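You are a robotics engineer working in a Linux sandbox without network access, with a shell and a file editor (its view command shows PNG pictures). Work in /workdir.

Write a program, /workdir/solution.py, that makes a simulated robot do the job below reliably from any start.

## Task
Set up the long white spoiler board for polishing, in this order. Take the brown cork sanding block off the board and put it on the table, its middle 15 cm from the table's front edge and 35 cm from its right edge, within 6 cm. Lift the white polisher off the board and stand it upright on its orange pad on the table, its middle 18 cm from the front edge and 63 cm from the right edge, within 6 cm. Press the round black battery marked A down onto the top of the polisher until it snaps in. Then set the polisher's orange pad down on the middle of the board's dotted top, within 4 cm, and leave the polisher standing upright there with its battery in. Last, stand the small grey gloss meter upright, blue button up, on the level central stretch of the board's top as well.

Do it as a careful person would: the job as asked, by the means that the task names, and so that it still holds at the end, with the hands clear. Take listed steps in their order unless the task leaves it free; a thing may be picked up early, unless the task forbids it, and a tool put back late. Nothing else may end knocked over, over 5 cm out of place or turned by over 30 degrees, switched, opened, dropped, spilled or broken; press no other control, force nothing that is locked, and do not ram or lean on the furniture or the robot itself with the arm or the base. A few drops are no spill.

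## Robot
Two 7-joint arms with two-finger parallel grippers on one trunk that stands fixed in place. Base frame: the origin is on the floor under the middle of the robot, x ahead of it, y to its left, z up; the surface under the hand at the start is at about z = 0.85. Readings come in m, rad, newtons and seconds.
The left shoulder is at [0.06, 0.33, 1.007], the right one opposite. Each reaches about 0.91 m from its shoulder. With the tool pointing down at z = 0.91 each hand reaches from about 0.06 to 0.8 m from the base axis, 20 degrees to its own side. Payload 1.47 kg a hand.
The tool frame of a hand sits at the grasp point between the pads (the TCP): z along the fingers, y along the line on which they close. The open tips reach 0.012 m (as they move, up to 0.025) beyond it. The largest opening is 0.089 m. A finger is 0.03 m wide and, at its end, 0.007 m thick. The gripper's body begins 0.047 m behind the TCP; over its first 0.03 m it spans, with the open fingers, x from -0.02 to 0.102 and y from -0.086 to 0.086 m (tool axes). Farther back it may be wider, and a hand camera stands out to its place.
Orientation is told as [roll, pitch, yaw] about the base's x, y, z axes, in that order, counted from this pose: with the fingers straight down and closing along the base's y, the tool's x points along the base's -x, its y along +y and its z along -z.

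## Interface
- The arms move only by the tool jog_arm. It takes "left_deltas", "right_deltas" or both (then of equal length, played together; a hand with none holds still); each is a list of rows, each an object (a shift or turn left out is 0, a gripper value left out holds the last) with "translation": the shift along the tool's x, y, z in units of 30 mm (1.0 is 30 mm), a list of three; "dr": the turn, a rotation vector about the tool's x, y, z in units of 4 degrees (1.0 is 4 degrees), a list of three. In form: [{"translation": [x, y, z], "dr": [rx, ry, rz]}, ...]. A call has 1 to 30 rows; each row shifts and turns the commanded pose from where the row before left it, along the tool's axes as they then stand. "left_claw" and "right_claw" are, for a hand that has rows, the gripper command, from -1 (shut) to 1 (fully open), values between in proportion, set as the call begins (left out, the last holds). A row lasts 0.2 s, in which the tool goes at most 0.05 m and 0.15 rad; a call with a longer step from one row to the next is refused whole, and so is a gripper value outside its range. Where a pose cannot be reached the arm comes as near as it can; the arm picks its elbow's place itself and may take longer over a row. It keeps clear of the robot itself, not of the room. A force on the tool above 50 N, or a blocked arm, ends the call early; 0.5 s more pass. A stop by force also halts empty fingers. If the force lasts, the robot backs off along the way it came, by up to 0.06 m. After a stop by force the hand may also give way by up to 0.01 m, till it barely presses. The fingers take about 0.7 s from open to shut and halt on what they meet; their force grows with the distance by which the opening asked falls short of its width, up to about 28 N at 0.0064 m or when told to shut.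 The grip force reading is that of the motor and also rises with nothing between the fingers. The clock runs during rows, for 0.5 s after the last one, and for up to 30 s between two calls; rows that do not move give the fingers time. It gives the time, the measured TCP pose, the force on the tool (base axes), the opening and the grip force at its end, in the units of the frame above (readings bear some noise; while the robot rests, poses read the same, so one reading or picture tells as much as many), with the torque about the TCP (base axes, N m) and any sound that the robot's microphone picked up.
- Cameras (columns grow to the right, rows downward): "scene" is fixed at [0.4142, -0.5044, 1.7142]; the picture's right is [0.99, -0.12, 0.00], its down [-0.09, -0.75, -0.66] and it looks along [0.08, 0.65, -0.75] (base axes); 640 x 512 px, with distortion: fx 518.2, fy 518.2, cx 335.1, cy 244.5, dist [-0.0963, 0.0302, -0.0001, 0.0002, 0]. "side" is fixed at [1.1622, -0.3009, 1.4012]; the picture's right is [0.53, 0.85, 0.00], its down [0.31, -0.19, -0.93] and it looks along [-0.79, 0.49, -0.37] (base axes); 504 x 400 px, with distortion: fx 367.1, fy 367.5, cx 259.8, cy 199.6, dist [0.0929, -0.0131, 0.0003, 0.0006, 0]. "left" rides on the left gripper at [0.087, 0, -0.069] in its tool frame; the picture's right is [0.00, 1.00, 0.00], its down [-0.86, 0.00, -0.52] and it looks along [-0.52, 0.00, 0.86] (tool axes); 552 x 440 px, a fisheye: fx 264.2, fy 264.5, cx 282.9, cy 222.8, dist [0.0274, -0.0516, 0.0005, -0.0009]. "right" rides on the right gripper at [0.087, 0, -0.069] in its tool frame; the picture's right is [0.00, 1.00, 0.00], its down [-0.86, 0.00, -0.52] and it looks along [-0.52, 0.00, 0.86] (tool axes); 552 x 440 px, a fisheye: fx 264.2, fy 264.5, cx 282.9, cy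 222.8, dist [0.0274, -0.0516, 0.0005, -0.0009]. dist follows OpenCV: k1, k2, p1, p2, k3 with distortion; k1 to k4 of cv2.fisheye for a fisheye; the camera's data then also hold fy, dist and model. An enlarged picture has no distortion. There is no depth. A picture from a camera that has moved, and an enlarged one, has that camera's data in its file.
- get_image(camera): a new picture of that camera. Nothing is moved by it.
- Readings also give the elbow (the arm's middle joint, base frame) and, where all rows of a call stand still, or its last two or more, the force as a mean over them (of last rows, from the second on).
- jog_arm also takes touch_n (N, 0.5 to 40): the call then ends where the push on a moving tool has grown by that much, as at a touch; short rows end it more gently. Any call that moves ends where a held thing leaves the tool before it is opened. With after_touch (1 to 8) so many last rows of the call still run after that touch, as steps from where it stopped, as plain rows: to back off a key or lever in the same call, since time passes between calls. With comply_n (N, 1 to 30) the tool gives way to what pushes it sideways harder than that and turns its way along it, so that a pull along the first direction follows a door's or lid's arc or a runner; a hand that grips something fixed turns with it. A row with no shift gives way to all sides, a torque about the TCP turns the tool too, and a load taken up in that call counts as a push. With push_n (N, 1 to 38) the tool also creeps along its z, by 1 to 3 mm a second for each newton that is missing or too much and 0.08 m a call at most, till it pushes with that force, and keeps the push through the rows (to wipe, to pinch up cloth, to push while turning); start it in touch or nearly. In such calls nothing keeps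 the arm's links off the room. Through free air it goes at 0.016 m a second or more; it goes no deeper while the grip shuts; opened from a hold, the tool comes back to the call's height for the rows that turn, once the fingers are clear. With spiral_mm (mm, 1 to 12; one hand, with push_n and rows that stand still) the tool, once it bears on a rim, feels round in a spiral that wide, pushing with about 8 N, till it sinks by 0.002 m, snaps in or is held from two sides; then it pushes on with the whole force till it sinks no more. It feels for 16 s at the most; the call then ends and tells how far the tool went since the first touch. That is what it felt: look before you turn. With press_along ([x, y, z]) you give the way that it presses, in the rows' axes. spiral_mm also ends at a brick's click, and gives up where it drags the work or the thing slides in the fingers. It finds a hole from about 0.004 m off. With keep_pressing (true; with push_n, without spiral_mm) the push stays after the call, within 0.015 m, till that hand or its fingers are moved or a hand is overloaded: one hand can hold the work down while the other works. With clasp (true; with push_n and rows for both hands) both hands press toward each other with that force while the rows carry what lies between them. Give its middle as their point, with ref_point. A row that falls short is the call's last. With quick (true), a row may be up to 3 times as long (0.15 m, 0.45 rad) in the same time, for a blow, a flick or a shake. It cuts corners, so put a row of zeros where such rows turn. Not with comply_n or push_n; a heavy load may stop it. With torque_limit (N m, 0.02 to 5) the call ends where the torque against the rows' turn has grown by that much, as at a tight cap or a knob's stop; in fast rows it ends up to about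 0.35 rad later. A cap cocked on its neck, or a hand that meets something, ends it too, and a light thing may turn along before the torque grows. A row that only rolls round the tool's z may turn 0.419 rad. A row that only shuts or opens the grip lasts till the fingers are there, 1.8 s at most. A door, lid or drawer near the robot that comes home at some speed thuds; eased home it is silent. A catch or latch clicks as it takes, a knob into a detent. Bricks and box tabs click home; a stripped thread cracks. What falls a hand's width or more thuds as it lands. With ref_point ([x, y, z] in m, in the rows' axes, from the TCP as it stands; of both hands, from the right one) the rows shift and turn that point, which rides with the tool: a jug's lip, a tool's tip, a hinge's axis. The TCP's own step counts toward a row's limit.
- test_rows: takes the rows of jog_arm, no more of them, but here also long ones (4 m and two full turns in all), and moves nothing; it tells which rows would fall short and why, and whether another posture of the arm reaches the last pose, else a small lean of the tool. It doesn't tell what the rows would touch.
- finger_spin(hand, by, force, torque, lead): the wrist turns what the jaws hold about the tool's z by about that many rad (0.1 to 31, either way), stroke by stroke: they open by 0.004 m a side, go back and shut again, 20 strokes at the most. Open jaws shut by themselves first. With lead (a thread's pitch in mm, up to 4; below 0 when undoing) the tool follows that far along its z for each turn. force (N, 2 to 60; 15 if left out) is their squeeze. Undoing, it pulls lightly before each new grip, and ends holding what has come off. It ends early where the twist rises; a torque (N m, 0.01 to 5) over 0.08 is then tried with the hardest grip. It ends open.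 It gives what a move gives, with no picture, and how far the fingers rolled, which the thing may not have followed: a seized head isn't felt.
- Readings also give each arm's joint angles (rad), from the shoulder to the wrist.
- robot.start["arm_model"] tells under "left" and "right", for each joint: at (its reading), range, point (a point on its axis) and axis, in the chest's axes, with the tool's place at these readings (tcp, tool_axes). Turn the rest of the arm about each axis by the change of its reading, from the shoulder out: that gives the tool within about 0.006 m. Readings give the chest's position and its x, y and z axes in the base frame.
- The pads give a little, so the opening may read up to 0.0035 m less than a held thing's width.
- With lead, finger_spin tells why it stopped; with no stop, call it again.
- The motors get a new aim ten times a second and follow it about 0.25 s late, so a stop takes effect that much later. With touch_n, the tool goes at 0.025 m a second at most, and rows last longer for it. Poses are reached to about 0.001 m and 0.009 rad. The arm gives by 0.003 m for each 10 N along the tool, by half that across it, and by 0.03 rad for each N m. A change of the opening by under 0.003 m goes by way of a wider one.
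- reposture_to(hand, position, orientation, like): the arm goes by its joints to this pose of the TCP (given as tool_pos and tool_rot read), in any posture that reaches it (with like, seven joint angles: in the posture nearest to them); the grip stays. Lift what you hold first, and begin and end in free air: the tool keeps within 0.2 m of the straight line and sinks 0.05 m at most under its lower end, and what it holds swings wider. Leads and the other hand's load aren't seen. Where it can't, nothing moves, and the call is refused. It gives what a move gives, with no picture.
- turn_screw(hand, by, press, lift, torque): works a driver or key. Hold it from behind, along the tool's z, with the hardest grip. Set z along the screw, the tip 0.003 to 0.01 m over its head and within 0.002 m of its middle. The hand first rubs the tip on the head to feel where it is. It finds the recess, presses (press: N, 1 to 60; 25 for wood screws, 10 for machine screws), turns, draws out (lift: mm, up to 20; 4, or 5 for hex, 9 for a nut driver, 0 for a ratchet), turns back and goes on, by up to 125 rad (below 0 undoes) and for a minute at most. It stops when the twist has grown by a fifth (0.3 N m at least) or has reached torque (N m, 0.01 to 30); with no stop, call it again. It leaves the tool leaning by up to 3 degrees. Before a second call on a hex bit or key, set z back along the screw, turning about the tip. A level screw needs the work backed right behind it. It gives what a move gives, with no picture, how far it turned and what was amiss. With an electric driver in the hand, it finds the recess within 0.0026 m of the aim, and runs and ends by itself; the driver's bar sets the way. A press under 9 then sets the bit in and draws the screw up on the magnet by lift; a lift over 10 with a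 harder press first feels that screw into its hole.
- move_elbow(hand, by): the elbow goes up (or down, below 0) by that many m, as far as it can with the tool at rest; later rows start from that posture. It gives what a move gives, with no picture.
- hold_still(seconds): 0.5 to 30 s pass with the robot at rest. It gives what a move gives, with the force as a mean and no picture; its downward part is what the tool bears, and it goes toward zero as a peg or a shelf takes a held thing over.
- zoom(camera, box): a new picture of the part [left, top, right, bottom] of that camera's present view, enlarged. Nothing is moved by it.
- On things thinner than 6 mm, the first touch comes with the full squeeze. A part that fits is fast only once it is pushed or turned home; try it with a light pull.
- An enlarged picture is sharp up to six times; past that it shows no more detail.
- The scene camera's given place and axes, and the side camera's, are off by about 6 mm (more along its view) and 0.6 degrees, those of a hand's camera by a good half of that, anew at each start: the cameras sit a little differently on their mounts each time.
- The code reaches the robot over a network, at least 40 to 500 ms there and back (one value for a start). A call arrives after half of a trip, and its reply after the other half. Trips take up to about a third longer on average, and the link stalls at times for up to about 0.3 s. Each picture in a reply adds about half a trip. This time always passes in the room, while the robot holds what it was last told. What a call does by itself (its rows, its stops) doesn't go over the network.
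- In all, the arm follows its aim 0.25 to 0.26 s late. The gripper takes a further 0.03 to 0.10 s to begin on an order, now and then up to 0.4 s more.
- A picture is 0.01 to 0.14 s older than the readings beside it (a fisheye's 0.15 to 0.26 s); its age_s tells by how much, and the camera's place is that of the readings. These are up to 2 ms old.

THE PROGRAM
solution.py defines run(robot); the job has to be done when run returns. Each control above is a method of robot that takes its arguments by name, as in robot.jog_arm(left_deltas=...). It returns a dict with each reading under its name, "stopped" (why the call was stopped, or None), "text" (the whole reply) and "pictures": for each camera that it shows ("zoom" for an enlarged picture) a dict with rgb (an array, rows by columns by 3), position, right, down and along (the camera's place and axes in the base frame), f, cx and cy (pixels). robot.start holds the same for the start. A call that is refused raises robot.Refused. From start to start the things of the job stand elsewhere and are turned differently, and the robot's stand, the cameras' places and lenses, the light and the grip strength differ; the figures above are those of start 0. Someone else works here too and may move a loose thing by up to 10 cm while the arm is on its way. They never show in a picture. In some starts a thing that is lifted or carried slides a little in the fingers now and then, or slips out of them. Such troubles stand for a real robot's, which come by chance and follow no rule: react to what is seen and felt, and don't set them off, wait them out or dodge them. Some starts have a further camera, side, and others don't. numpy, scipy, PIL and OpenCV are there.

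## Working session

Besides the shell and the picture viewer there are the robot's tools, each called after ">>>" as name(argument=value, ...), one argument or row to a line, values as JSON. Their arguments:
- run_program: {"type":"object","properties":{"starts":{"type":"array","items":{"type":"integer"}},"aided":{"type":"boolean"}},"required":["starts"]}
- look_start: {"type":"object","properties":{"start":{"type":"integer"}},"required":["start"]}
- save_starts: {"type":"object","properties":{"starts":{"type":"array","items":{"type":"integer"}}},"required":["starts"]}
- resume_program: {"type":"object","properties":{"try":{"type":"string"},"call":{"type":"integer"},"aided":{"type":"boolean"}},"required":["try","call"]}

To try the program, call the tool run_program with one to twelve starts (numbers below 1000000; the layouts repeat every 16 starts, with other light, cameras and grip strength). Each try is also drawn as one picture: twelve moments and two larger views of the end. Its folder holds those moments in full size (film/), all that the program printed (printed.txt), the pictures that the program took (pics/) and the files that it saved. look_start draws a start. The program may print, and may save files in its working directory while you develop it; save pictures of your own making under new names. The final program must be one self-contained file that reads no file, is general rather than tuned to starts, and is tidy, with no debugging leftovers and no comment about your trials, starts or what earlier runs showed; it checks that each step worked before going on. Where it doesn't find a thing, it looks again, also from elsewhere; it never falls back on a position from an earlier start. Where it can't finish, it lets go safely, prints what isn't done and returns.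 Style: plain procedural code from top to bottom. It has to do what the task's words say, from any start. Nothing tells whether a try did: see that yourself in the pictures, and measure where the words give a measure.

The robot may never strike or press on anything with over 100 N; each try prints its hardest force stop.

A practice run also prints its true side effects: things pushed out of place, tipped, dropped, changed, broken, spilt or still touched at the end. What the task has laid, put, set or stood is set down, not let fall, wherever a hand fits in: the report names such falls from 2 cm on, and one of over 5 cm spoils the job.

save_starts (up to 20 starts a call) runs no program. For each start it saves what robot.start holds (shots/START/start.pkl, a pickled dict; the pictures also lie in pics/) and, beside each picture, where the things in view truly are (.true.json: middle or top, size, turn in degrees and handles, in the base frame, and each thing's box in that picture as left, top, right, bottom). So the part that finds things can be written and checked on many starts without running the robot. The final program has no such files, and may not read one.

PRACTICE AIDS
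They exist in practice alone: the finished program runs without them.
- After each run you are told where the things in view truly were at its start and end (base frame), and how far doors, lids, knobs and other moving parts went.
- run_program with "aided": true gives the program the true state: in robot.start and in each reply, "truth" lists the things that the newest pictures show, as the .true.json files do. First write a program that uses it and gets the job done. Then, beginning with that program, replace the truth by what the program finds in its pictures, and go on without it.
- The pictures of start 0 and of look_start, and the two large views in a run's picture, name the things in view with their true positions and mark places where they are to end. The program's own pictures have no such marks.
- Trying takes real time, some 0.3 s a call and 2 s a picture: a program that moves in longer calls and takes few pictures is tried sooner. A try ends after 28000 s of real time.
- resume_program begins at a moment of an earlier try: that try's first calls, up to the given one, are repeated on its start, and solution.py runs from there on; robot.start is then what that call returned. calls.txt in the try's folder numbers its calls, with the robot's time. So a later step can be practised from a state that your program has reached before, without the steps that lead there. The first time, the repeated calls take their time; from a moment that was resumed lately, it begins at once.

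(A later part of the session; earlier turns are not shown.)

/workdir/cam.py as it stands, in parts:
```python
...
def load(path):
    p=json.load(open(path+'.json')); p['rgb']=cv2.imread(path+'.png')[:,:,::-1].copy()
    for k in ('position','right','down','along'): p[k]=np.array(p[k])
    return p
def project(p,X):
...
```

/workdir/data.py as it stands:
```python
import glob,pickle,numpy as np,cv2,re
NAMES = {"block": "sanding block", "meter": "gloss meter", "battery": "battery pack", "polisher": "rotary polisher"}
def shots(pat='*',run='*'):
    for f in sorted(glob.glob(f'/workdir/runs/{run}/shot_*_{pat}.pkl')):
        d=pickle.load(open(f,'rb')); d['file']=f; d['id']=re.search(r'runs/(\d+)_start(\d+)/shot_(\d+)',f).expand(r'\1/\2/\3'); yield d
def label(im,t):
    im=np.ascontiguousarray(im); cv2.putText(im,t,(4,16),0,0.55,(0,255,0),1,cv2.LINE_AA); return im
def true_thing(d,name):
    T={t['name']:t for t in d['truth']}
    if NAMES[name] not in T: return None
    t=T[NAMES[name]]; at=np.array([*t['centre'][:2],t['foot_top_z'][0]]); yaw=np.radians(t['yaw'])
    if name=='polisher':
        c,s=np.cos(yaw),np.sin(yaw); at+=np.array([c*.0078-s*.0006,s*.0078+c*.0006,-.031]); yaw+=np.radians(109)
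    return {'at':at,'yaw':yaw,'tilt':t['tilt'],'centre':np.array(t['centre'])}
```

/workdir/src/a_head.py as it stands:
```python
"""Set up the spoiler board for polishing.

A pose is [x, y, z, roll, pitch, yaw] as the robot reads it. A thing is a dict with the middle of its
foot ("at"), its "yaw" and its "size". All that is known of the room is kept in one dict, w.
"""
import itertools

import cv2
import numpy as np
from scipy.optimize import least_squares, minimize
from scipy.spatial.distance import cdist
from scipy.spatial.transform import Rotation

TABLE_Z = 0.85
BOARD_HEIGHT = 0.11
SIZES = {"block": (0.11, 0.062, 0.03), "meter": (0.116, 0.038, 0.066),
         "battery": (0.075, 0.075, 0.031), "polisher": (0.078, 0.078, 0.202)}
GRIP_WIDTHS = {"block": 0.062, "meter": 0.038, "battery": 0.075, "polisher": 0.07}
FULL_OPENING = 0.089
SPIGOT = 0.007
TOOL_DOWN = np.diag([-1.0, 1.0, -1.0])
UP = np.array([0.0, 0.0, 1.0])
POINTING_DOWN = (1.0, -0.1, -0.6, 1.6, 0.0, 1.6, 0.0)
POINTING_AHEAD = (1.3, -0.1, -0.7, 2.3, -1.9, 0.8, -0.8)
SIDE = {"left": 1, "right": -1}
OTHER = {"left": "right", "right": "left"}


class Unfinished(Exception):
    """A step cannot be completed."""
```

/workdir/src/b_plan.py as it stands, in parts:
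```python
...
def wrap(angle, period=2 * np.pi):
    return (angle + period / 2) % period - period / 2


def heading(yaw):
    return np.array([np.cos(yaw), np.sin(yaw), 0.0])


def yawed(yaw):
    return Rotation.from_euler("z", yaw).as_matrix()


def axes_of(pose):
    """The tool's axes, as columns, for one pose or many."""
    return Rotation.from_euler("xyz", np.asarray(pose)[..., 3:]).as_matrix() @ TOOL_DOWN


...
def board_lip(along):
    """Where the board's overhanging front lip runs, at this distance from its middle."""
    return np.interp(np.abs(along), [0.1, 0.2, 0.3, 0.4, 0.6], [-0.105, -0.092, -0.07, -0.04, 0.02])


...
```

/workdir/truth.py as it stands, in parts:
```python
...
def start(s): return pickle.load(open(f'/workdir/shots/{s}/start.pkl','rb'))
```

View /workdir/m.png

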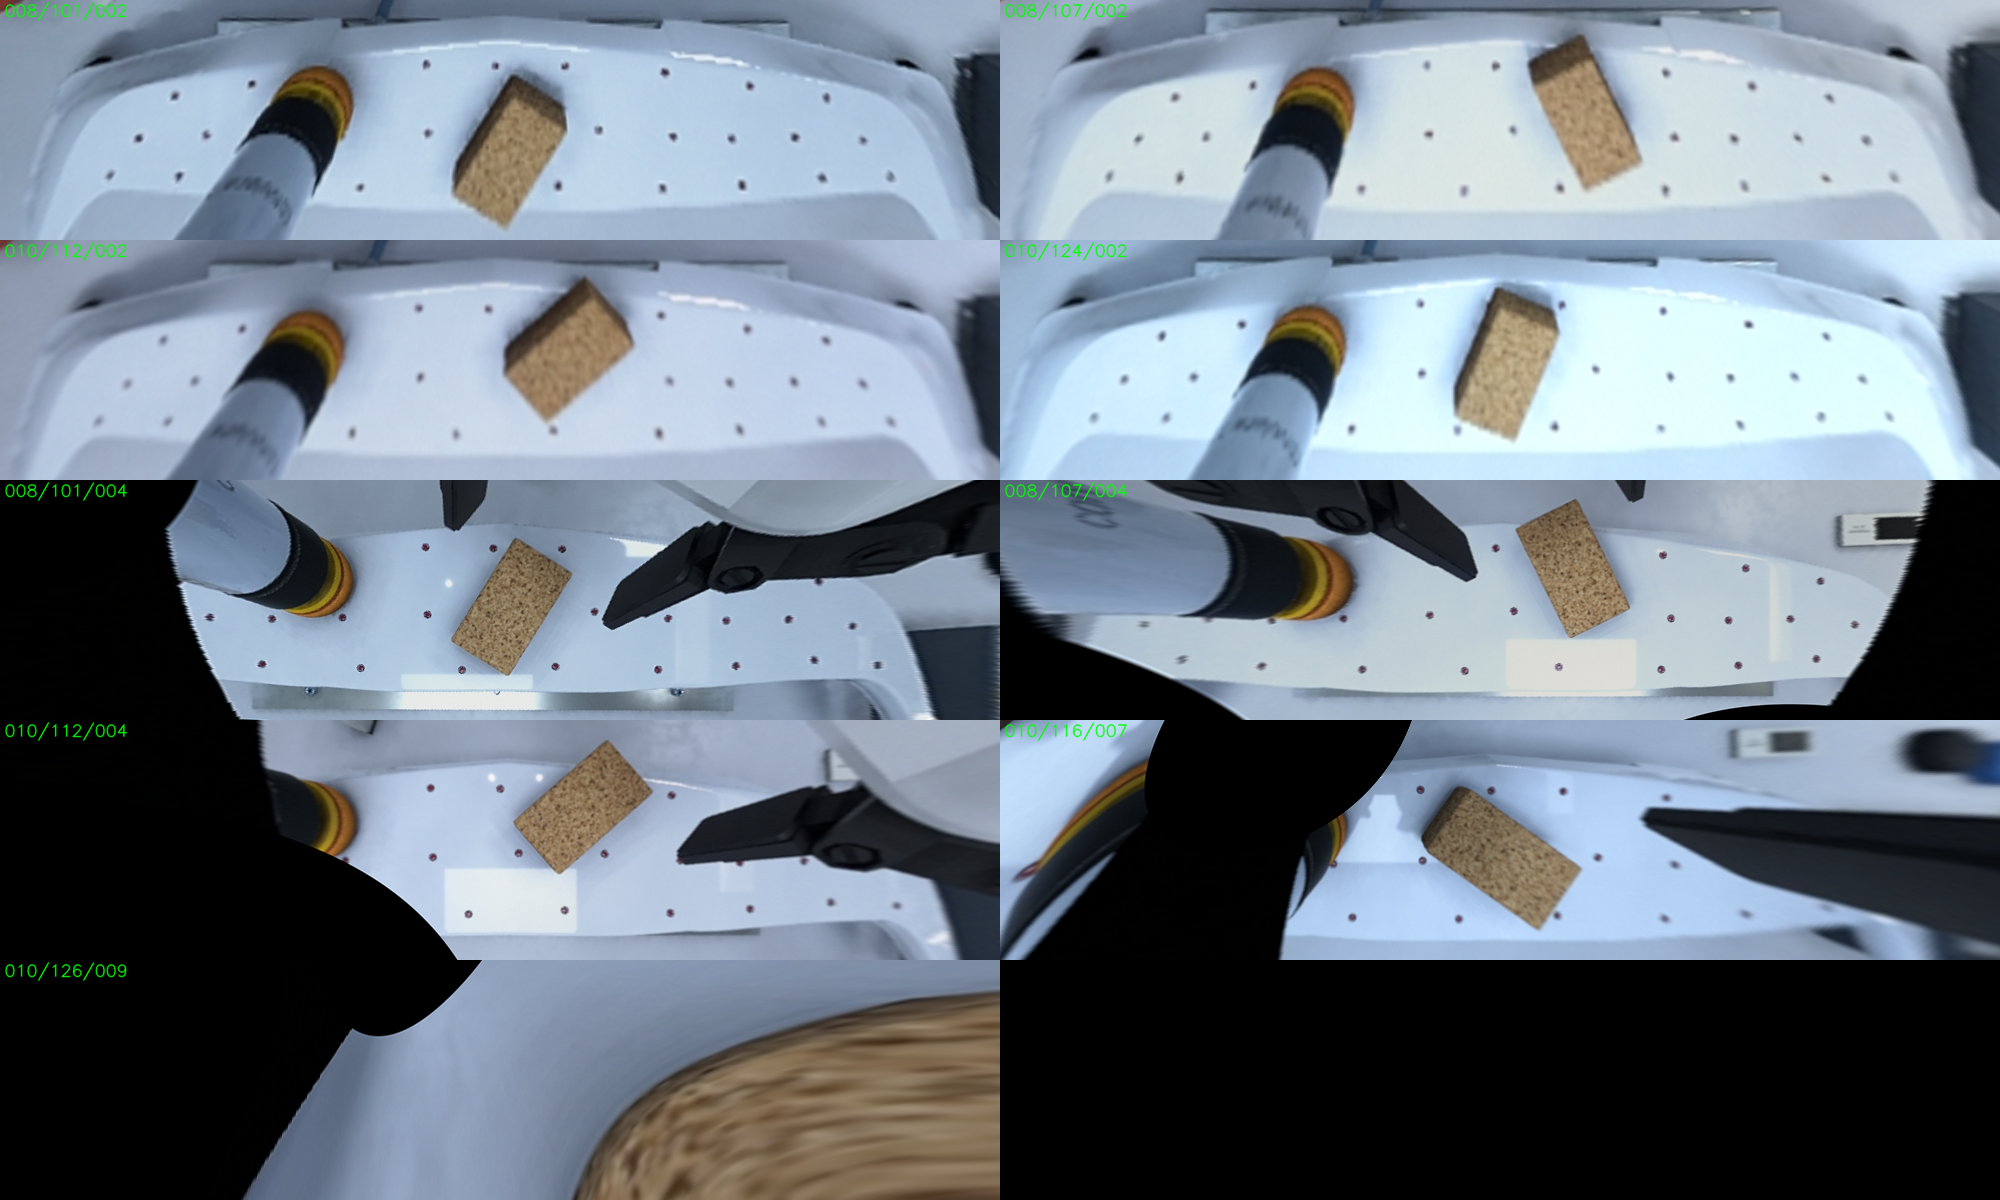

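```bash
cd /workdir && cat > t3.py <<'E'
from data import *; from cam import project; from truth import start
from scipy.spatial.transform import Rotation
np.set_printoptions(precision=2,suppress=True,linewidth=170)
L=set()
for s in range(20):
    st=start(s)
    for h in('left','right'):
        p=st['pictures'][h]; L.add((p.get('model'),p['f'],p['cx'],p['cy'],p['rgb'].shape,tuple((p['position']-st[h+'_tool_pos']).round(3))))
for d in shots('survey'):
    p=d['pic']; L.add((p.get('model'),p['f'],p['cx'],p['cy'],p['rgb'].shape))
print(L)
def tones(rgb):
    logs=np.log(cv2.GaussianBlur(rgb.astype(np.float32),(0,0),0.8)+10)
    luma=logs.mean(2); lit=(luma>np.median(luma[rgb.max(2)>30]))&(rgb.max(2)<245)
    return logs-np.median(logs[lit],axis=0)
R={}
for d in shots():
    if not d['tag'].startswith(('survey','close','placed')): continue
    t=None
    def add(k,P):
        global t
        if t is None: t=tones(d['pic']['rgb'])
        u,v=project(d['pic'],P).round().astype(int)
        if np.hypot(u-283,v-222)<250 and 5<v<260:
            c=np.median(t[v-1:v+2,u-1:u+2].reshape(-1,3),0); R.setdefault(k,[]).append([c.mean(),c[0]-c[1],c[1]-c[2]])
    for n in NAMES:
        th=true_thing(d,n)
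        if th is None or (n not in d['tag'] and d['tag']!='survey'): continue
        to=d['pic']['position']-th['at']; to[2]=0; to/=np.linalg.norm(to); h=np.array([np.cos(th['yaw']),np.sin(th['yaw']),0])
        if n=='block': add('cork',th['at']+[0,0,.03])
        if n=='battery': add('battery',th['at']+[0,0,.03]+.026*to)
        if n=='meter': add('button',th['at']+[0,0,.072]+.028*h); add('meter',th['at']+[0,0,.066]-.044*h)
        if n=='polisher':
            for k,z,r in(('pad',.01,.039),('plate',.025,.038),('collar',.048,.035),('body',.09,.035)): add(k,th['at']+[0,0,z]+r*to)
    if d['tag']=='survey' and d['hand']=='right':
        for t_ in d['truth']:
            if 'tin lid' in t_['name']: add('tin',np.array(t_['centre'])+[.015,.015,0])
for k,v in R.items(): print(k,len(v),'luma,r-g,g-b pct 3/50/97',*np.percentile(v,[3,50,97],axis=0).T)
E
python3 t3.py
```

```text
{('fisheye', 264.2, 282.9, 222.8, (440, 552, 3), (np.float64(-0.087), np.float64(-0.001), np.float64(0.069))), ('fisheye', 264.2, 282.9, 222.8, (440, 552, 3), (np.float64(-0.087), np.float64(0.0), np.float64(0.07))), ('fisheye', 264.2, 282.9, 222.8, (440, 552, 3), (np.float64(-0.087), np.float64(0.001), np.float64(0.069))), ('fisheye', 264.2, 282.9, 222.8, (440, 552, 3)), ('fisheye', 264.2, 282.9, 222.8, (440, 552, 3), (np.float64(-0.087), np.float64(0.0), np.float64(0.068))), ('fisheye', 264.2, 282.9, 222.8, (440, 552, 3), (np.float64(-0.087), np.float64(0.0), np.float64(0.069))), ('fisheye', 264.2, 282.9, 222.8, (440, 552, 3), (np.float64(-0.086), np.float64(0.0), np.float64(0.069))), ('fisheye', 264.2, 282.9, 222.8, (440, 552, 3), (np.float64(-0.086), np.float64(0.001), np.float64(0.069)))}
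button 52 luma,r-g,g-b pct 3/50/97 [-0.82 -0.41  0.07] [-0.49 -0.24 -0.01] [-0.53 -0.34 -0.  ]
meter 48 luma,r-g,g-b pct 3/50/97 [-0.24  0.07  0.22] [-0.02  0.01  0.02] [0.03 0.06 0.07]
battery 47 luma,r-g,g-b pct 3/50/97 [-1.47 -1.03 -0.79] [-0.06 -0.01  0.02] [-0.04  0.    0.02]
cork 60 luma,r-g,g-b pct 3/50/97 [-0.61 -0.43 -0.16] [0.22 0.26 0.28] [0.31 0.37 0.41]
pad 76 luma,r-g,g-b pct 3/50/97 [-1.64 -0.96 -0.65] [0.1  0.49 0.53] [0.05 0.82 0.89]
plate 79 luma,r-g,g-b pct 3/50/97 [-1.39 -0.91 -0.65] [0.24 0.29 0.66] [0.54 1.15 1.39]
collar 79 luma,r-g,g-b pct 3/50/97 [-2.01 -1.91 -1.75] [-0.11 -0.06 -0.  ] [-0.13 -0.02  0.03]
body 79 luma,r-g,g-b pct 3/50/97 [-0.44 -0.3  -0.18] [-0.09 -0.06 -0.04] [-0.11 -0.09 -0.05]
```

```bash
cd /workdir && cat > src/d_see.py <<'E'
# ---------------------------------------------------------------- seeing

def ramp(values, low, high):
    return np.clip((values - low) / (high - low), 0, 1)


def colour_maps(rgb):
    """How much each pixel looks like each material, with the table taken as white."""
    logs = np.log(cv2.GaussianBlur(rgb.astype(np.float32), (0, 0), 0.7) + 10)
    light, peak = logs.mean(axis=2), rgb.max(axis=2)
    usable = (peak > 30) & (peak < 250)
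    tones = logs - np.median(logs[usable & (light >= np.median(light[usable]))], axis=0)
    red, yellow = tones[..., 0] - tones[..., 1], tones[..., 1] - tones[..., 2]
    return {"light": tones.mean(axis=2),
            "cork": ramp(red + yellow, 0.12, 0.5) * ramp(yellow, 0.75, 0.55) * ramp(red, 0.6, 0.4),
            "orange": ramp(yellow, 0.2, 0.7),
            "black": ramp(np.exp(tones.max(axis=2)), 1.0, 0.35) * (peak > 0),
            "grey": 2 * ramp(yellow, -0.03, 0.09) * ramp(yellow, 0.25, 0.14),
            "blue": ramp(-red - yellow, 0.12, 0.5)}


def view_of(w, hand, picture):
    axes = np.array([picture["right"], picture["down"], picture["along"]]).T
    return {"hand": hand, "lens": picture, "maps": colour_maps(picture["rgb"]),
            "given": (np.array(picture["position"]), axes / np.linalg.norm(axes, axis=0))}


def camera_of(view, error):
    """The camera's place and axes, put right by the error (shift and turn) of its mount."""
    place, axes = view["given"]
    return place + axes @ error[:3], axes @ Rotation.from_rotvec(error[3:]).as_matrix()


def look_up(w, view, colour, points):
    """A colour map's values at a table of points; not a number outside the fisheye's picture."""
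    place, axes = camera_of(view, w["mounts"][view["hand"]])
    lens, local = view["lens"], (points - place) @ axes
    off_axis = np.hypot(local[..., 0], local[..., 1]) + 1e-9
    angle = np.arctan2(off_axis, local[..., 2])
    scale = angle * np.polyval([*lens["dist"][::-1], 1], angle ** 2) / off_axis
    columns = np.where(angle < FIELD_OF_VIEW, lens["cx"] + lens["f"] * scale * local[..., 0], -10)
    rows = lens["cy"] + lens["fy"] * scale * local[..., 1]
    return cv2.remap(view["maps"][colour], columns.astype(np.float32), rows.astype(np.float32),
                     cv2.INTER_LINEAR, borderValue=np.nan)


def level_grid(xs, ys, z):
    return np.stack(np.broadcast_arrays(xs[:, None], ys, z), axis=-1)


def smoothed(image, sigma):
    """A blur that leaves out what is not in view."""
    seen = np.isfinite(image).astype(np.float32)
    return cv2.GaussianBlur(np.nan_to_num(image), (0, 0), sigma) / (cv2.GaussianBlur(seen, (0, 0), sigma) + 1e-3)


def peaks_of(image, spacing, least):
    """Rows and columns of an image's local peaks, highest first."""
    rows, columns = np.nonzero((image >= cv2.dilate(image, np.ones((spacing, spacing)))) & (image > least))
    order = np.argsort(-image[rows, columns])
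    return rows[order], columns[order]


def find_table(w, view):
    """The table's front right corner and its yaw, from the steps in brightness at its two edges."""
    def edge(origin, across, along, span):
        offsets = np.arange(0, 0.6, 0.002)
        points = origin + offsets[:, None, None] * across + np.arange(*span, 0.005)[:, None] * along
        light = np.minimum(look_up(w, view, "light", points), 0)
        steps = np.clip(np.nan_to_num(light[4:] - light[:-4]), 0, 0.3) * (light[4:] > -0.6)
        beyond = np.nan_to_num(light[np.minimum(np.arange(4, len(light)) + 12, len(light) - 1)], nan=-1) > -0.6
        strength = (steps * beyond).mean(axis=1) / 0.3
        return strength.max(), origin + across * offsets[2 + np.argmax(strength)]

    found = []
    for yaw in np.radians(np.arange(-12, 12.1, 0.5)):
        ahead, left = heading(yaw), heading(yaw + np.pi / 2)
        front, point = edge(TABLE_Z * UP, ahead, left, (-0.35, 0.15))
        side, corner = edge(point - 0.85 * left, left, ahead, (0.02, 0.22))
        found.append((2 * front + side, min(front, side), corner, yaw))
    _, weaker, corner, yaw = max(found, key=lambda entry: entry[0])
    return {"at": corner, "yaw": yaw, "sure": weaker} if weaker > 0.4 else None


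def find_dots(w, view):
    """Small dark spots on white, as points at the height of the board's top."""
    points = level_grid(np.arange(0.4, 1.0, 0.001), np.arange(-0.5, 0.9, 0.001), TABLE_Z + BOARD_HEIGHT)
    light = look_up(w, view, "light", points)
    depth = smoothed(light, 7) - smoothed(light, 2.5)
    around = np.arange(16) * np.pi / 8
    dots = []
    for row, column in zip(*peaks_of(depth[15:-15, 15:-15], 15, 0.04)):
        row, column = row + 15, column + 15
        ring = light[row + np.round(13 * np.cos(around)).astype(int), column + np.round(13 * np.sin(around)).astype(int)]
        if ring.min() > -0.3 and np.ptp(ring) < 1.5 * depth[row, column]:
            patch = np.s_[row - 4:row + 5, column - 4:column + 5]
            weights = np.maximum(depth[patch] - 0.6 * depth[row, column], 0)
            dots.append(np.average(points[patch].reshape(-1, 3), axis=0, weights=weights.ravel()))
    return np.reshape(dots, (-1, 3))


def find_board(w, views):
    """The middle of the dots. Matching them between the views also tells how each camera sits on its mount."""
    w["mounts"] = {hand: np.zeros(6) for hand in SIDE}
    dots = [find_dots(w, view) for view in views]
    pairs = [(a, b, *np.nonzero(cdist(dots[a], dots[b]) < 0.02)) for a, b in itertools.combinations(range(len(views)), 2)]

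    def put_right(errors):
        moved = []
        for view, points in zip(views, dots):
            place, axes = camera_of(view, errors[:6] if view["hand"] == "left" else errors[6:])
            rays = (points - view["given"][0]) @ view["given"][1] @ axes.T
            moved.append(place + rays * (points[:, 2:] - place[2]) / rays[:, 2:])
        return moved

    def misfit(errors):
        moved = put_right(errors)
        apart = [(moved[a][i] - moved[b][j])[:, :2].ravel() / 0.0006 for a, b, i, j in pairs]
        return np.concatenate([*apart, errors / np.tile(np.repeat([0.004, 0.006], 3), 2)])

    errors = least_squares(misfit, np.zeros(12), loss="soft_l1", x_scale=0.004).x
    errors = least_squares(misfit, errors, loss="cauchy", f_scale=2, x_scale=0.004).x
    moved = put_right(errors)
    agreed = [moved[a][i][np.linalg.norm(moved[a][i] - moved[b][j], axis=1) < 0.003] for a, b, i, j in pairs]
    w["mounts"] = {"left": errors[:6], "right": errors[6:]}
    return dots, moved, agreed, misfit(errors)


def edges_of(part):
    """Points on the edges of an upright box or cylinder: place, tangent, the two faces' normals, length."""
    length, width, ahead, low, high = part
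    if length == width:
        corners = np.array([width / 2 * heading(a) for a in np.arange(40) * np.pi / 20])
    else:
        corners = np.array([[x * length / 2, y * width / 2, 0] for x, y in ((1, 1), (-1, 1), (-1, -1), (1, -1))])
    sides = np.roll(corners, -1, axis=0) - corners
    normals = np.cross(sides, UP) / np.linalg.norm(sides, axis=1, keepdims=True)
    edges = []
    for corner, side, normal, before in zip(corners + [ahead, 0, 0], sides, normals, np.roll(normals, 1, axis=0)):
        for start, way, other in ((corner + low * UP, side, -UP), (corner + high * UP, side, UP),
                                  (corner + low * UP, (high - low) * UP, before)):
            span = np.linalg.norm(way)
            count = int(span / 0.006) + 1
            edges += [[*(start + way * (i + 0.5) / count), *way / span, *normal, *other, span / count] for i in range(count)]
    return np.split(np.array(edges), [3, 6, 9, 12], axis=1)


def outline_contrast(w, view, model, poses, band):
    """For poses [x, y, z, yaw] that lie close together: how well the parts' outlines part their colours from the rest."""
    middle = poses.mean(axis=0)
    eye = (view["given"][0] - middle[:3]) @ yawed(middle[3])
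    turns = Rotation.from_euler("z", poses[:, 3]).as_matrix().transpose(0, 2, 1)
    total = 0
    for colour, weight, width, (places, tangents, first, second, lengths) in model:
        rays = places - eye
        rim = (rays * first).sum(axis=1) * (rays * second).sum(axis=1) < 0
        distances = np.linalg.norm(rays[rim], axis=1, keepdims=True)
        outward = np.cross(rays[rim], tangents[rim]) / distances
        shown = np.linalg.norm(outward, axis=1, keepdims=True)
        outward *= np.sign((outward * (first + second)[rim]).sum(axis=1, keepdims=True)) / shown
        outward *= np.clip(band, 1.5 * distances / view["lens"]["f"], 0.35 * width)
        inside, outside = (look_up(w, view, colour, poses[:, None, :3] + (places[rim] + s * outward) @ turns) for s in (-1, 1))
        contrast = np.clip(np.nan_to_num(inside - outside), -0.3, 1)
        total += weight * np.average(contrast, axis=1, weights=(lengths[rim] * shown / distances)[:, 0])
    return total


def fit_outline(w, view, model, pose, spread, turning, rounds):
    """Shift and turn a pose over its support to the best fit nearby. Gives its contrast and the pose."""
    random = np.random.default_rng(0)
    scatter = np.diag([spread, spread, 0, spread * turning]) ** 2
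    for _ in range(rounds):
        poses = random.multivariate_normal(pose, scatter, 150)
        contrast = outline_contrast(w, view, model, poses, 0.7 * np.sqrt(scatter[0, 0] + scatter[1, 1]))
        best = poses[np.argsort(-contrast)[:15]]
        pose, scatter = best.mean(axis=0), 0.25 * scatter + np.cov(best.T)
    return outline_contrast(w, view, model, pose[None], 0.003 if rounds > 3 else 0.007)[0], pose


def model_of(parts):
    return [(colour, weight, part[1], edges_of(part)) for colour, weight, part in parts]


def support_under(w, points):
    """The height that a thing at these points would rest at; not a number off the table."""
    on_table = (points - w["table"]["at"]) @ yawed(w["table"]["yaw"])
    on_board = (points - w["board"]["at"]) @ yawed(w["board"]["yaw"])
    heights = np.where((on_table[..., :2] > 0).all(axis=-1), TABLE_Z, np.nan)
    over_board = (on_board[..., 0] > board_lip(on_board[..., 1])) & (on_board[..., 0] < 0.085) & (np.abs(on_board[..., 1]) < 0.45)
    return np.where(over_board, w["board"]["at"][2], heights)


def locate(w, view, name):
    """The thing as the view shows it, or None. It is sought where it was last, and at blobs of its first part's colour."""
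    colour, _, (length, width, ahead, low, high) = PARTS[name][0]
    model, last = model_of(PARTS[name]), w["things"].get(name)
    turning = 0 if SIZES[name][0] == SIZES[name][1] else 20
    blobs = []
    for z in (TABLE_Z, w["board"]["at"][2]):
        points = level_grid(np.arange(0.15, 0.9, 0.004), np.arange(-0.6, 0.8, 0.004), z + (low + 3 * high) / 4)
        image = look_up(w, view, colour, points)
        blob = (smoothed(image, width / 0.016) - smoothed(image, length / 0.005)) * (support_under(w, points) == z)
        blobs += [(blob[i, j], *points[i, j, :2], z) for i, j in zip(*peaks_of(blob.astype(np.float32), 11, 0.1))]
    seeds = [np.array([*(place - ahead * heading(yaw)), yaw]) for _, *place in sorted(blobs, reverse=True)[:4]
             for yaw in (np.arange(16) * np.pi / 8 if turning else [0])]
    rough = sorted((fit_outline(w, view, model, seed, min(0.02, width / 4), turning, 2) for seed in seeds), key=lambda fit: -fit[0])
    poses = [pose for _, pose in rough[:3]] + ([np.array([*last["at"], last["yaw"]])] if last else [])
    fits = [fit_outline(w, view, model, pose, 0.006, turning, 9) for pose in poses]
    contrast, pose = max(fits, key=lambda fit: fit[0], default=(0, None))
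    if contrast < LEAST_CONTRAST[name]:
        return None
    return {"at": pose[:3], "yaw": pose[3], "size": SIZES[name], "contrast": contrast}

E
cat >> src/a_head.py <<'E'
FIELD_OF_VIEW = 1.04
PARTS = {"block": [("cork", 1, (0.11, 0.062, 0, 0, 0.03))],
         "battery": [("black", 1, (0.075, 0.075, 0, 0.007, 0.031))],
         "polisher": [("orange", 0.4, (0.078, 0.078, 0, 0, 0.028)), ("black", 0.4, (0.07, 0.07, 0, 0.031, 0.065)),
                      ("black", 0.2, (0.075, 0.075, 0, 0.175, 0.202))],
         "meter": [("blue", 0.4, (0.017, 0.017, 0.028, 0.066, 0.072)), ("grey", 0.6, (0.116, 0.038, 0, 0.004, 0.066))]}
LEAST_CONTRAST = {"block": 0.01, "battery": 0.01, "polisher": 0.01, "meter": 0.01}
E
cat > vis.py <<'E'
from data import *
exec(open('/workdir/src/a_head.py').read()+open('/workdir/src/b_plan.py').read()+open('/workdir/src/d_see.py').read())
np.set_printoptions(precision=2,suppress=True,linewidth=170)
import os,time
RUNS=sorted({f.split('/')[-2] for f in glob.glob('/workdir/runs/*/shot_002*')})
def world(S):
    d=[d for d in S if d['board'] is not None][0]
    return {'board':d['board'],'table':d['table'],'things':{},'mounts':{h:np.zeros(6) for h in SIDE}}
E
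cat > t4.py <<'E'
from vis import *
for r in RUNS:
    S=list(shots('*',r)); w=world(S); t=time.time()
    V=[view_of(w,d['hand'],d['pic']) for d in (S[1],S[0],S[3])]
    tb=find_table(w,V[1]); t1=time.time()-t
    dots,moved,agreed,res=find_board(w,V)
    A=moved[0]-w['board']['at']
    print(r,'table',None if tb is None else (((tb['at']-w['table']['at'])*1000)[:2],round(np.degrees(tb['yaw']),1),round(float(tb['sure']),2)),[len(x) for x in dots],[len(x) for x in agreed],'yaw',round(S[3]['now']['left_tool_rot'][2],1),'rms %.2f'%np.median(abs(res)),(w['mounts']['left']*1000).round(1),(w['mounts']['right']*1000).round(1),(A.min(0)[:2]*1000).round(),(A.max(0)[:2]*1000).round())
print(t1,time.time()-t)
E
python3 t4.py
```

```text
008_start101 table (array([0.75, 6.25]), np.float64(0.5), 0.83) [24, 23, 13] [19, 9, 5] yaw 2.6 rms 0.69 [ 2.   2.6 -4.3  4.2 -6.3 -0.3] [  3.9   2.8   1.3  -2.2 -11.3   6.3] [ -67. -397.] [ 58. 390.]
008_start102 table (array([8.65, 6.61]), np.float64(1.0), 0.79) [26, 10, 12] [7, 10, 4] yaw 2.5 rms 0.46 [-1.3  0.1 -4.9  2.1 -0.3  7.2] [  2.6   1.2   1.5   4.6 -12.3   0.5] [-181. -398.] [ 61. 644.]
008_start103 table (array([ 2.46, -9.73]), np.float64(0.5), 0.81) [25, 14, 16] [12, 13, 7] yaw -3.1 rms 0.40 [ 2.  -1.5  0.5 -2.9  4.   9.8] [ 5.4 -0.2  7.4 -1.1  8.   4.3] [-182. -396.] [ 60. 641.]
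008_start104 table (array([4.81, 0.29]), np.float64(0.5), 0.82) [26, 15, 15] [12, 12, 5] yaw 2.7 rms 0.56 [ 4.   0.6 -2.6  2.  -1.9  7.7] [ 5.   0.2  1.2 -0.4 -2.1  5.4] [-179. -397.] [ 61. 644.]
008_start106 table (array([-4., -2.]), np.float64(0.0), 1.0) [25, 16, 12] [12, 11, 5] yaw 2.5 rms 0.67 [ 2.6  3.8  3.8  0.9 -3.8  0.5] [-1.6  1.4  3.4 -4.1  4.9  5. ] [-192. -397.] [ 62. 397.]
008_start107 table (array([-2.,  0.]), np.float64(0.0), 0.89) [26, 9, 15] [7, 14, 2] yaw -2.7 rms 0.37 [ 0.9  2.7 -5.4  4.7 -6.8  1.7] [ 1.5  1.7  2.5  1.  -1.3  6.3] [-191. -399.] [ 61. 393.]
008_start98 table (array([-6.43, -8.67]), np.float64(-0.5), 1.0) [23, 12, 14] [10, 12, 6] yaw 3.1 rms 0.79 [ 0.9  1.3  1.4  5.2 -8.6  6.3] [9.9 3.4 7.5 4.5 1.6 5.4] [-190. -399.] [ 61. 394.]
008_start99 table (array([2., 0.]), np.float64(0.0), 0.77) [27, 16, 12] [13, 10, 7] yaw 2.3 rms 0.45 [ 1.7  0.8 -0.9  0.4 -8.3 11.8] [ 2.6 -2.7  2.8 -2.  -1.2 -2.3] [-169. -398.] [333. 641.]
009_start114 table (array([-0.38, -2.72]), np.float64(-0.5), 1.0) [23, 9, 14] [8, 12, 4] yaw 3.1 rms 0.45 [ 0.3  1.5 -0.8  0.8 -4.6  4. ] [ 1.5 -2.5  0.1  0.6  4.8  0.8] [-191. -399.] [ 63. 396.]
009_start118 table (array([ 6.42, -5.69]), np.float64(0.5), 0.82) [23, 16, 12] [13, 10, 9] yaw 2.5 rms 0.49 [ 4.4 -1.  -3.3  2.  -1.8 -2. ] [5.  2.  2.2 3.4 1.5 2. ] [-181. -398.] [ 62. 395.]
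010_start112 table (array([1.26, 5.7 ]), np.float64(-0.5), 0.83) [24, 23, 12] [11, 8, 10] yaw 2.3 rms 0.41 [ 6.6 -2.8 -1.2 -1.4 -2.6  2.7] [ 1.6 -1.2  4.   5.3 -0.9 -3.4] [-182. -395.] [ 61. 647.]
010_start113 table (array([-14.73,  -2.36]), np.float64(-1.0), 0.82) [30, 16, 12] [14, 12, 7] yaw -2.7 rms 0.57 [ 1.9 -3.5  1.6 -5.9  2.9  4. ] [ 5.6  6.8  4.2 -5.6  5.2 -5.8] [-200. -398.] [278. 641.]
010_start115 table (array([-0.,  0.]), np.float64(0.0), 0.76) [30, 14, 12] [11, 10, 6] yaw 2.3 rms 0.44 [ 1.2 -1.6  5.6  0.7 -2.2  2.2] [ 6.7  3.6  1.   1.  -0.4 -3.3] [-211. -439.] [325. 393.]
010_start116 table (array([-6., -4.]), np.float64(0.0), 0.83) [26, 15, 11] [11, 10, 3] yaw 0.9 rms 0.53 [ 4.6 -2.4 -1.  -1.7  1.1  6.3] [ 2.6  1.4  2.9 -8.3  0.5 -1.4] [-181. -401.] [ 61. 651.]
010_start121 table (array([-11.54,   0.71]), np.float64(-1.0), 1.0) [24, 20, 15] [17, 13, 9] yaw -2.9 rms 0.40 [-0.5 -1.5  8.5  2.   1.4  0.8] [ 0.8  5.3  0.9 -2.5  3.7 -9.1] [-193. -398.] [ 61. 395.]
010_start124 table (array([4., 4.]), np.float64(0.0), 0.8) [26, 13, 15] [9, 13, 6] yaw 2.8 rms 0.57 [ 0.5 -0.1  3.7 -1.8  6.6  4.3] [ 0.7 -1.7 -1.1 -2.2  0.5  1.5] [-179. -398.] [280. 643.]
010_start125 table (array([2., 0.]), np.float64(0.0), 0.85) [26, 23, 9] [18, 9, 8] yaw 1.5 rms 0.41 [  1.1   0.6 -12.1  -6.6  -0.2   3.6] [ 1.4 -0.3  0.4  0.5  0.   3.8] [-182. -397.] [297. 398.]
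010_start126 table (array([ 5.66, -1.45]), np.float64(1.0), 0.81) [25, 21, 13] [15, 10, 9] yaw 1.4 rms 0.52 [ 4.4 -0.7  0.9  2.3 -1.9  3.2] [ 2.6  1.8  6.  -2.2 -1.   3.4] [-182. -395.] [ 61. 695.]
010_start127 table (array([-2., -8.]), np.float64(0.0), 0.77) [22, 16, 8] [13, 6, 4] yaw 2.3 rms 0.54 [-0.6 -2.7 -3.5 -1.4 -9.7 -4.5] [7.  2.  5.  1.7 1.5 0.4] [ -65. -399.] [314. 396.]
0.6752183437347412 1.5284595489501953
```

```bash
cd /workdir && cat > t5.py <<'E'
from vis import *
import sys
from multiprocessing import Pool
def one(r):
    S=list(shots('*',r)); w=world(S); out=[]
    V=[view_of(w,d['hand'],d['pic']) for d in (S[1],S[0],S[3])]
    find_board(w,V); cal=w['mounts']
    for d in S:
        kind=d['tag'].split()[0]
        if kind not in('survey','close','placed','lost'): continue
        v=view_of(w,d['hand'],d['pic'])
        for n in (NAMES if kind=='survey' else [d['tag'].split()[1]]):
            th=true_thing(d,n)
            w['things']={} if kind=='survey' or th is None else {n:{'at':th['at']+[.005,-.005,0],'yaw':th['yaw']+.1}}
            if w['things']: w['things'][n]['at'][2]=.85 if th['at'][2]<.9 else .96
            row=[]
            for m in({h:np.zeros(6) for h in SIDE},cal):
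                w['mounts']=m; t=time.time(); f=locate(w,v,n); t=time.time()-t
                if f is None or th is None: row+=[np.nan]*3+[0 if f is None else f['contrast']]; continue
                row+=[*((f['at']-th['at'])[:2]*1000),0 if n in('battery','polisher') else np.degrees(wrap(f['yaw']-th['yaw'],np.pi if n=='block' else 2*np.pi)),f['contrast']]
            out.append((kind+(d['hand'][0] if kind=='survey' else ''),n,d['id'],row,t))
    return out
if __name__=='__main__':
    R=sum(Pool(2).map(one,RUNS),[]); pickle.dump(R,open('t5.pkl','wb'))
    for k in sorted({r[:2] for r in R}):
        rows=[r for r in R if r[:2]==k]; A=np.array([r[3] for r in rows]); ok=np.hypot(A[:,4],A[:,5])<20
        print(k,len(A),'ok',ok.sum(),'raw rms',np.sqrt(np.nanmedian(A[ok,:3]**2,0))*1.48,'cal mean',A[ok,4:7].mean(0),'sd',A[ok,4:7].std(0),'max',abs(A[ok,4:7]).max(0) if ok.any() else '','con',np.percentile(A[ok,7],[0,50]) if ok.any() else '','bad con',np.sort(A[~ok,7])[::-1][:5],'t%.1f'%np.mean([r[4] for r in rows]))
E
OMP_NUM_THREADS=1 python3 t5.py 2>&1 | grep -v Warn
```

```text
('close', 'battery') 22 ok 22 raw rms [4.35 4.59 0.  ] cal mean [ 2.37 -4.4   0.  ] sd [1.03 0.88 0.  ] max [4.94 5.93 0.  ] con [0.45 0.52] bad con [] t0.3
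('close', 'block') 22 ok 22 raw rms [3.34 1.59 0.49] cal mean [-0.68 -0.59 -0.08] sd [1.21 1.44 0.29] max [3.24 3.42 0.67] con [0.66 0.84] bad con [] t0.9
('close', 'meter') 12 ok 12 raw rms [5.1  2.79 1.79] cal mean [-1.29  0.37 -0.37] sd [1.66 3.73 1.25] max [3.52 6.81 2.35] con [0.58 0.88] bad con [] t1.3
('close', 'polisher') 30 ok 30 raw rms [7.21 3.56 0.  ] cal mean [2.05 1.49 0.  ] sd [4.91 1.74 0.  ] max [10.14  4.05  0.  ] con [0.3  0.39] bad con [] t0.7
('lost', 'battery') 3 ok 3 raw rms [5.57 4.97 0.  ] cal mean [ 2.92 -2.87  0.  ] sd [1.25 2.19 0.  ] max [4.25 5.74 0.  ] con [0.45 0.66] bad con [] t0.3
('lost', 'block') 2 ok 1 raw rms [4.92 2.17 0.89] cal mean [-0.08  3.21  0.35] sd [0. 0. 0.] max [0.08 3.21 0.35] con [0.82 0.82] bad con [0.38] t0.8
('placed', 'block') 19 ok 19 raw rms [1.84 1.37 0.29] cal mean [-1.06 -0.01 -0.13] sd [0.8  1.18 0.29] max [3.65 2.56 0.86] con [0.82 0.93] bad con [] t0.6
('placed', 'meter') 12 ok 12 raw rms [2.17 5.05 1.12] cal mean [ 0.11  1.11 -0.03] sd [2.35 3.21 1.08] max [4.18 5.67 2.11] con [0.51 0.65] bad con [] t1.6
('placed', 'polisher') 30 ok 30 raw rms [13.12  5.27  0.  ] cal mean [0.04 2.46 0.  ] sd [6.76 3.36 0.  ] max [18.21  8.18  0.  ] con [0.26 0.39] bad con [] t0.6
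('surveyl', 'battery') 19 ok 19 raw rms [3.28 5.93 0.  ] cal mean [-1.36 -0.72  0.  ] sd [0.74 0.64 0.  ] max [3.64 1.64 0.  ] con [0.38 0.63] bad con [] t0.2
('surveyl', 'block') 19 ok 19 raw rms [7.7  3.32 1.98] cal mean [5.74 1.54 0.47] sd [1.34 1.58 1.51] max [8.31 4.75 3.39] con [0.45 0.51] bad con [] t1.1
('surveyl', 'meter') 19 ok 19 raw rms [3.85 8.59 1.5 ] cal mean [-1.04 -0.89  0.29] sd [1.11 1.36 2.21] max [3.47 2.87 5.59] con [0.53 0.69] bad con [] t1.6
('surveyl', 'polisher') 19 ok 8 raw rms [12.68  9.88  0.  ] cal mean [ 2.67 -1.37  0.  ] sd [5.28 2.35 0.  ] max [7.49 3.66 0.  ] con [0.25 0.27] bad con [0.23 0.22 0.22 0.21 0.21] t0.6
('surveyr', 'battery') 19 ok 9 raw rms [ 5.39 13.59  0.  ] cal mean [-1.13 -6.89  0.  ] sd [0.65 0.78 0.  ] max [2.6  7.84 0.  ] con [0.7  0.72] bad con [0.77 0.72 0.71 0.71 0.7 ] t0.3
('surveyr', 'block') 19 ok 7 raw rms [ 1.93 10.33  5.95] cal mean [4.94 6.77 0.1 ] sd [1.77 2.39 4.76] max [ 7.82 10.8   6.28] con [0.52 0.56] bad con [0.75 0.75 0.74 0.73 0.7 ] t1.0
('surveyr', 'meter') 19 ok 18 raw rms [3.67 4.28 0.88] cal mean [0.41 1.99 0.  ] sd [1.46 1.66 1.35] max [4.33 5.33 4.4 ] con [0.47 0.61] bad con [0.23] t1.7
('surveyr', 'polisher') 19 ok 4 raw rms [8.4  8.44 0.  ] cal mean [-1.69 -0.02  0.  ] sd [5.64 4.88 0.  ] max [7.99 8.37 0.  ] con [0.15 0.2 ] bad con [0.23 0.22 0.21 0.2  0.2 ] t0.5
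```

```bash
cd /workdir && cat > t6.py <<'E'
from vis import *
from multiprocessing import Pool
def one(r):
    S=list(shots('*',r)); w=world(S); out=[]
    for d in S:
        v=view_of(w,d['hand'],d['pic'])
        if v['given'][0][2]<1.03: continue
        D=find_dots(w,v)
        if len(D)>=3: out.append((d['id'],d['tag'],d['hand'],v['given'],D))
    return w['board']['at'],out
if __name__=='__main__':
    pickle.dump(dict(zip(RUNS,Pool(2).map(one,RUNS))),open('dots.pkl','wb'))
E
OMP_NUM_THREADS=1 python3 t6.py; cat > t7.py <<'E'
from vis import *
D=pickle.load(open('dots.pkl','rb'))
def move(given,P,e,z=None):
    place,axes=camera_of({'given':given},e); rays=(P-given[0])@given[1]@axes.T
    return place+rays*((P[:,2:] if z is None else z)-place[2])/rays[:,2:]
allp=np.vstack([P-b for b,V in D.values() for i,t,h,g,P in V if t in('survey','close block','placed meter')])[:,:2]
pat=[]; left=allp.copy()
while True:
    n=(cdist(left,left)<.008).sum(1); i=n.argmax()
    if n[i]<8: break
    c=left[cdist(left[[i]],left)[0]<.012].mean(0); left=left[np.linalg.norm(left-c,axis=1)>.022]
    if abs(c[0])<.08 and abs(c[1])<.41: pat.append([*c,0])
pat=np.array(pat); print(len(pat))
M={r:{h:np.zeros(6) for h in SIDE} for r in D}
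for it in range(6):
    obs=[]
    for r,(b,V) in D.items():
        for h in SIDE:
            L=[]
            for i,t,hh,g,P in V:
                if hh!=h: continue
                Q=move(g,P,M[r][h])-b; dd=cdist(Q[:,:2],pat[:,:2]); j=dd.argmin(1); ok=dd.min(1)<(.02 if it<2 else .006)
                if ok.sum(): L.append((g,P[ok],j[ok],np.linalg.norm(P[ok]-g[0],axis=1)**2/(g[0][2]-.96)))
            def f(e): return np.concatenate([((move(g,P,e,b[2]+pat[j,2:])-b-pat[j])[:,:2]/(.0002+.0008*s[:,None])).ravel() for g,P,j,s in L]+[e/np.repeat([.005,.008],3)])
            M[r][h]=least_squares(f,M[r][h],loss='soft_l1',x_scale=.004).x
            for g,P,j,s in L:
                Q=move(g,P,M[r][h])
                for q,jj,ss in zip(Q,j,s): obs.append((jj,*(q-b),*(g[0]-b),ss))
    O=np.array(obs)
    for j in range(len(pat)):
        o=O[O[:,0]==j]
        def f(p): 
            rays=o[:,1:4]-o[:,4:7]; z=p[2] if abs(pat[j,1])>.25 and it>1 else 0; q=o[:,4:7]+rays*(z-o[:,6:7])/rays[:,2:]
            return np.r_[((q-p)[:,:2]/(.0002+.0008*o[:,7:])).ravel(),p[2]*(100 if abs(pat[j,1])>.25 and it>1 else 1e5)]
        pat[j]=least_squares(f,pat[j],loss='soft_l1',x_scale=.001).x
    e=np.linalg.norm(O[:,1:3]-pat[O[:,0].astype(int),:2],axis=1); print(it,len(O),np.percentile(e,[50,90])*1000)
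print((pat[np.argsort(pat[:,1])]*1000).round(1).tolist())
for h in SIDE:
    A=np.array([M[r][h] for r in M])*1000; print(h,'mean',A.mean(0),'sd',A.std(0))
pickle.dump((M,pat),open('gold.pkl','wb'))
E2=[]
for r in RUNS:
    S=list(shots('*',r)); w=world(S)
    find_board(w,[view_of(w,d['hand'],d['pic']) for d in (S[1],S[0],S[3])]); E2.append([(w['mounts'][h]-M[r][h])*1000 for h in SIDE])
print(np.mean(E2,0),np.std(E2,0),sep='\n')
E
OMP_NUM_THREADS=1 python3 t7.py
```

```text
27
0 2484 [0.8  2.35]
1 2506 [0.65 1.94]
2 2454 [0.64 3.45]
3 2333 [0.57 2.21]
4 2330 [0.54 2.18]
5 2337 [0.54 2.2 ]
[[55.9, -404.1, -6.0], [14.5, -372.0, -3.4], [-30.9, -332.8, -1.4], [50.5, -328.2, -1.0], [8.3, -299.9, -0.1], [-44.1, -253.0, -0.0], [56.5, -245.7, 0.0], [60.3, -143.2, 0.0], [-65.1, -76.4, 0.0], [4.6, -74.1, 0.0], [61.8, -38.3, 0.0], [-64.3, -6.4, 0.0], [0.4, 12.1, 0.0], [57.8, 58.4, 0.0], [-63.8, 64.7, 0.0], [1.1, 98.7, 0.0], [60.7, 164.6, 0.0], [-57.8, 166.3, 0.0], [7.9, 174.6, 0.0], [9.9, 234.6, 0.0], [56.7, 244.8, 0.0], [-44.1, 252.5, -0.1], [8.3, 299.4, -0.4], [50.2, 327.7, -1.1], [-31.3, 332.4, -1.4], [14.2, 371.5, -3.7], [55.0, 397.1, -1.0]]
left mean [ 0.37 -0.57 -0.92 -1.24  1.76  0.87] sd [2.21 2.14 4.66 3.69 4.27 3.32]
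right mean [ 1.28  0.95 -0.53 -1.79 -1.03 -1.05] sd [2.22 2.26 2.48 3.26 3.94 4.23]
[[ 1.55  0.36  0.17  1.54 -4.03  2.78]
 [ 2.13  0.37  3.33  1.38  1.12  2.09]]
[[1.08 0.91 1.14 2.44 2.23 1.34]
 [1.59 1.41 1.74 1.79 2.18 1.57]]
```

```bash
cd /workdir && cat > t8.py <<'E'
from vis import *
A=[]
for d in shots('*','010*'):
    h=d['hand']; pose=np.r_[d['now'][h+'_tool_pos'],d['now'][h+'_tool_rot']]; R=axes_of(pose); p=d['pic']
    C=np.array([p['right'],p['down'],p['along']]).T
    A.append([*((p['position']-pose[:3])@R*1000),*Rotation.from_matrix(R.T@C).as_matrix()[[0,1,1],[2,2,1]]*1000])
print(np.mean(A,0),np.std(A,0))
D=pickle.load(open('dots.pkl','rb')); M,pat=pickle.load(open('gold.pkl','rb'))
def move(given,P,e,z=None):
    place,axes=camera_of({'given':given},e); rays=(P-given[0])@given[1]@axes.T
    return place+rays*((P[:,2:] if z is None else z)-place[2])/rays[:,2:]
import matplotlib; matplotlib.use('Agg'); import matplotlib.pyplot as plt
fig,ax=plt.subplots(4,1,figsize=(14,12))
for r,(b,V) in D.items():
    for i,t,h,g,P in V:
        k={('survey','left'):0,('survey','right'):1,('close block','left'):2,('placed meter','right'):3}.get((t,h))
        if k is None: continue
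        Q=move(g,P,M[r][h])-b; dd=cdist(Q[:,:2],pat[:,:2]); j=dd.argmin(1); ok=dd.min(1)<.008
        E=(move(g,P[ok],M[r][h],b[2]+pat[j[ok],2:])-b-pat[j[ok]])*1000
        ax[k].quiver(pat[j[ok],1]*1000,pat[j[ok],0]*1000,E[:,1]*10,E[:,0]*10,angles='xy',scale_units='xy',scale=1,width=.001); ax[k].set_title(t+' '+h); ax[k].set_aspect('equal'); ax[k].set_xlim(-450,450); ax[k].set_ylim(-100,100)
plt.tight_layout(); plt.savefig('m.png',dpi=90)
E
python3 t8.py
```

```text
[  86.58    0.02  -68.94 -517.27   -0.36   -0.04] [0.64 0.3  0.79 0.91 1.13 0.94]Traceback (most recent call last):
  File "/workdir/t8.py", line 12, in <module>
    import matplotlib; matplotlib.use('Agg'); import matplotlib.pyplot as plt
    ^^^^^^^^^^^^^^^^^
ModuleNotFoundError: No module named 'matplotlib'
```

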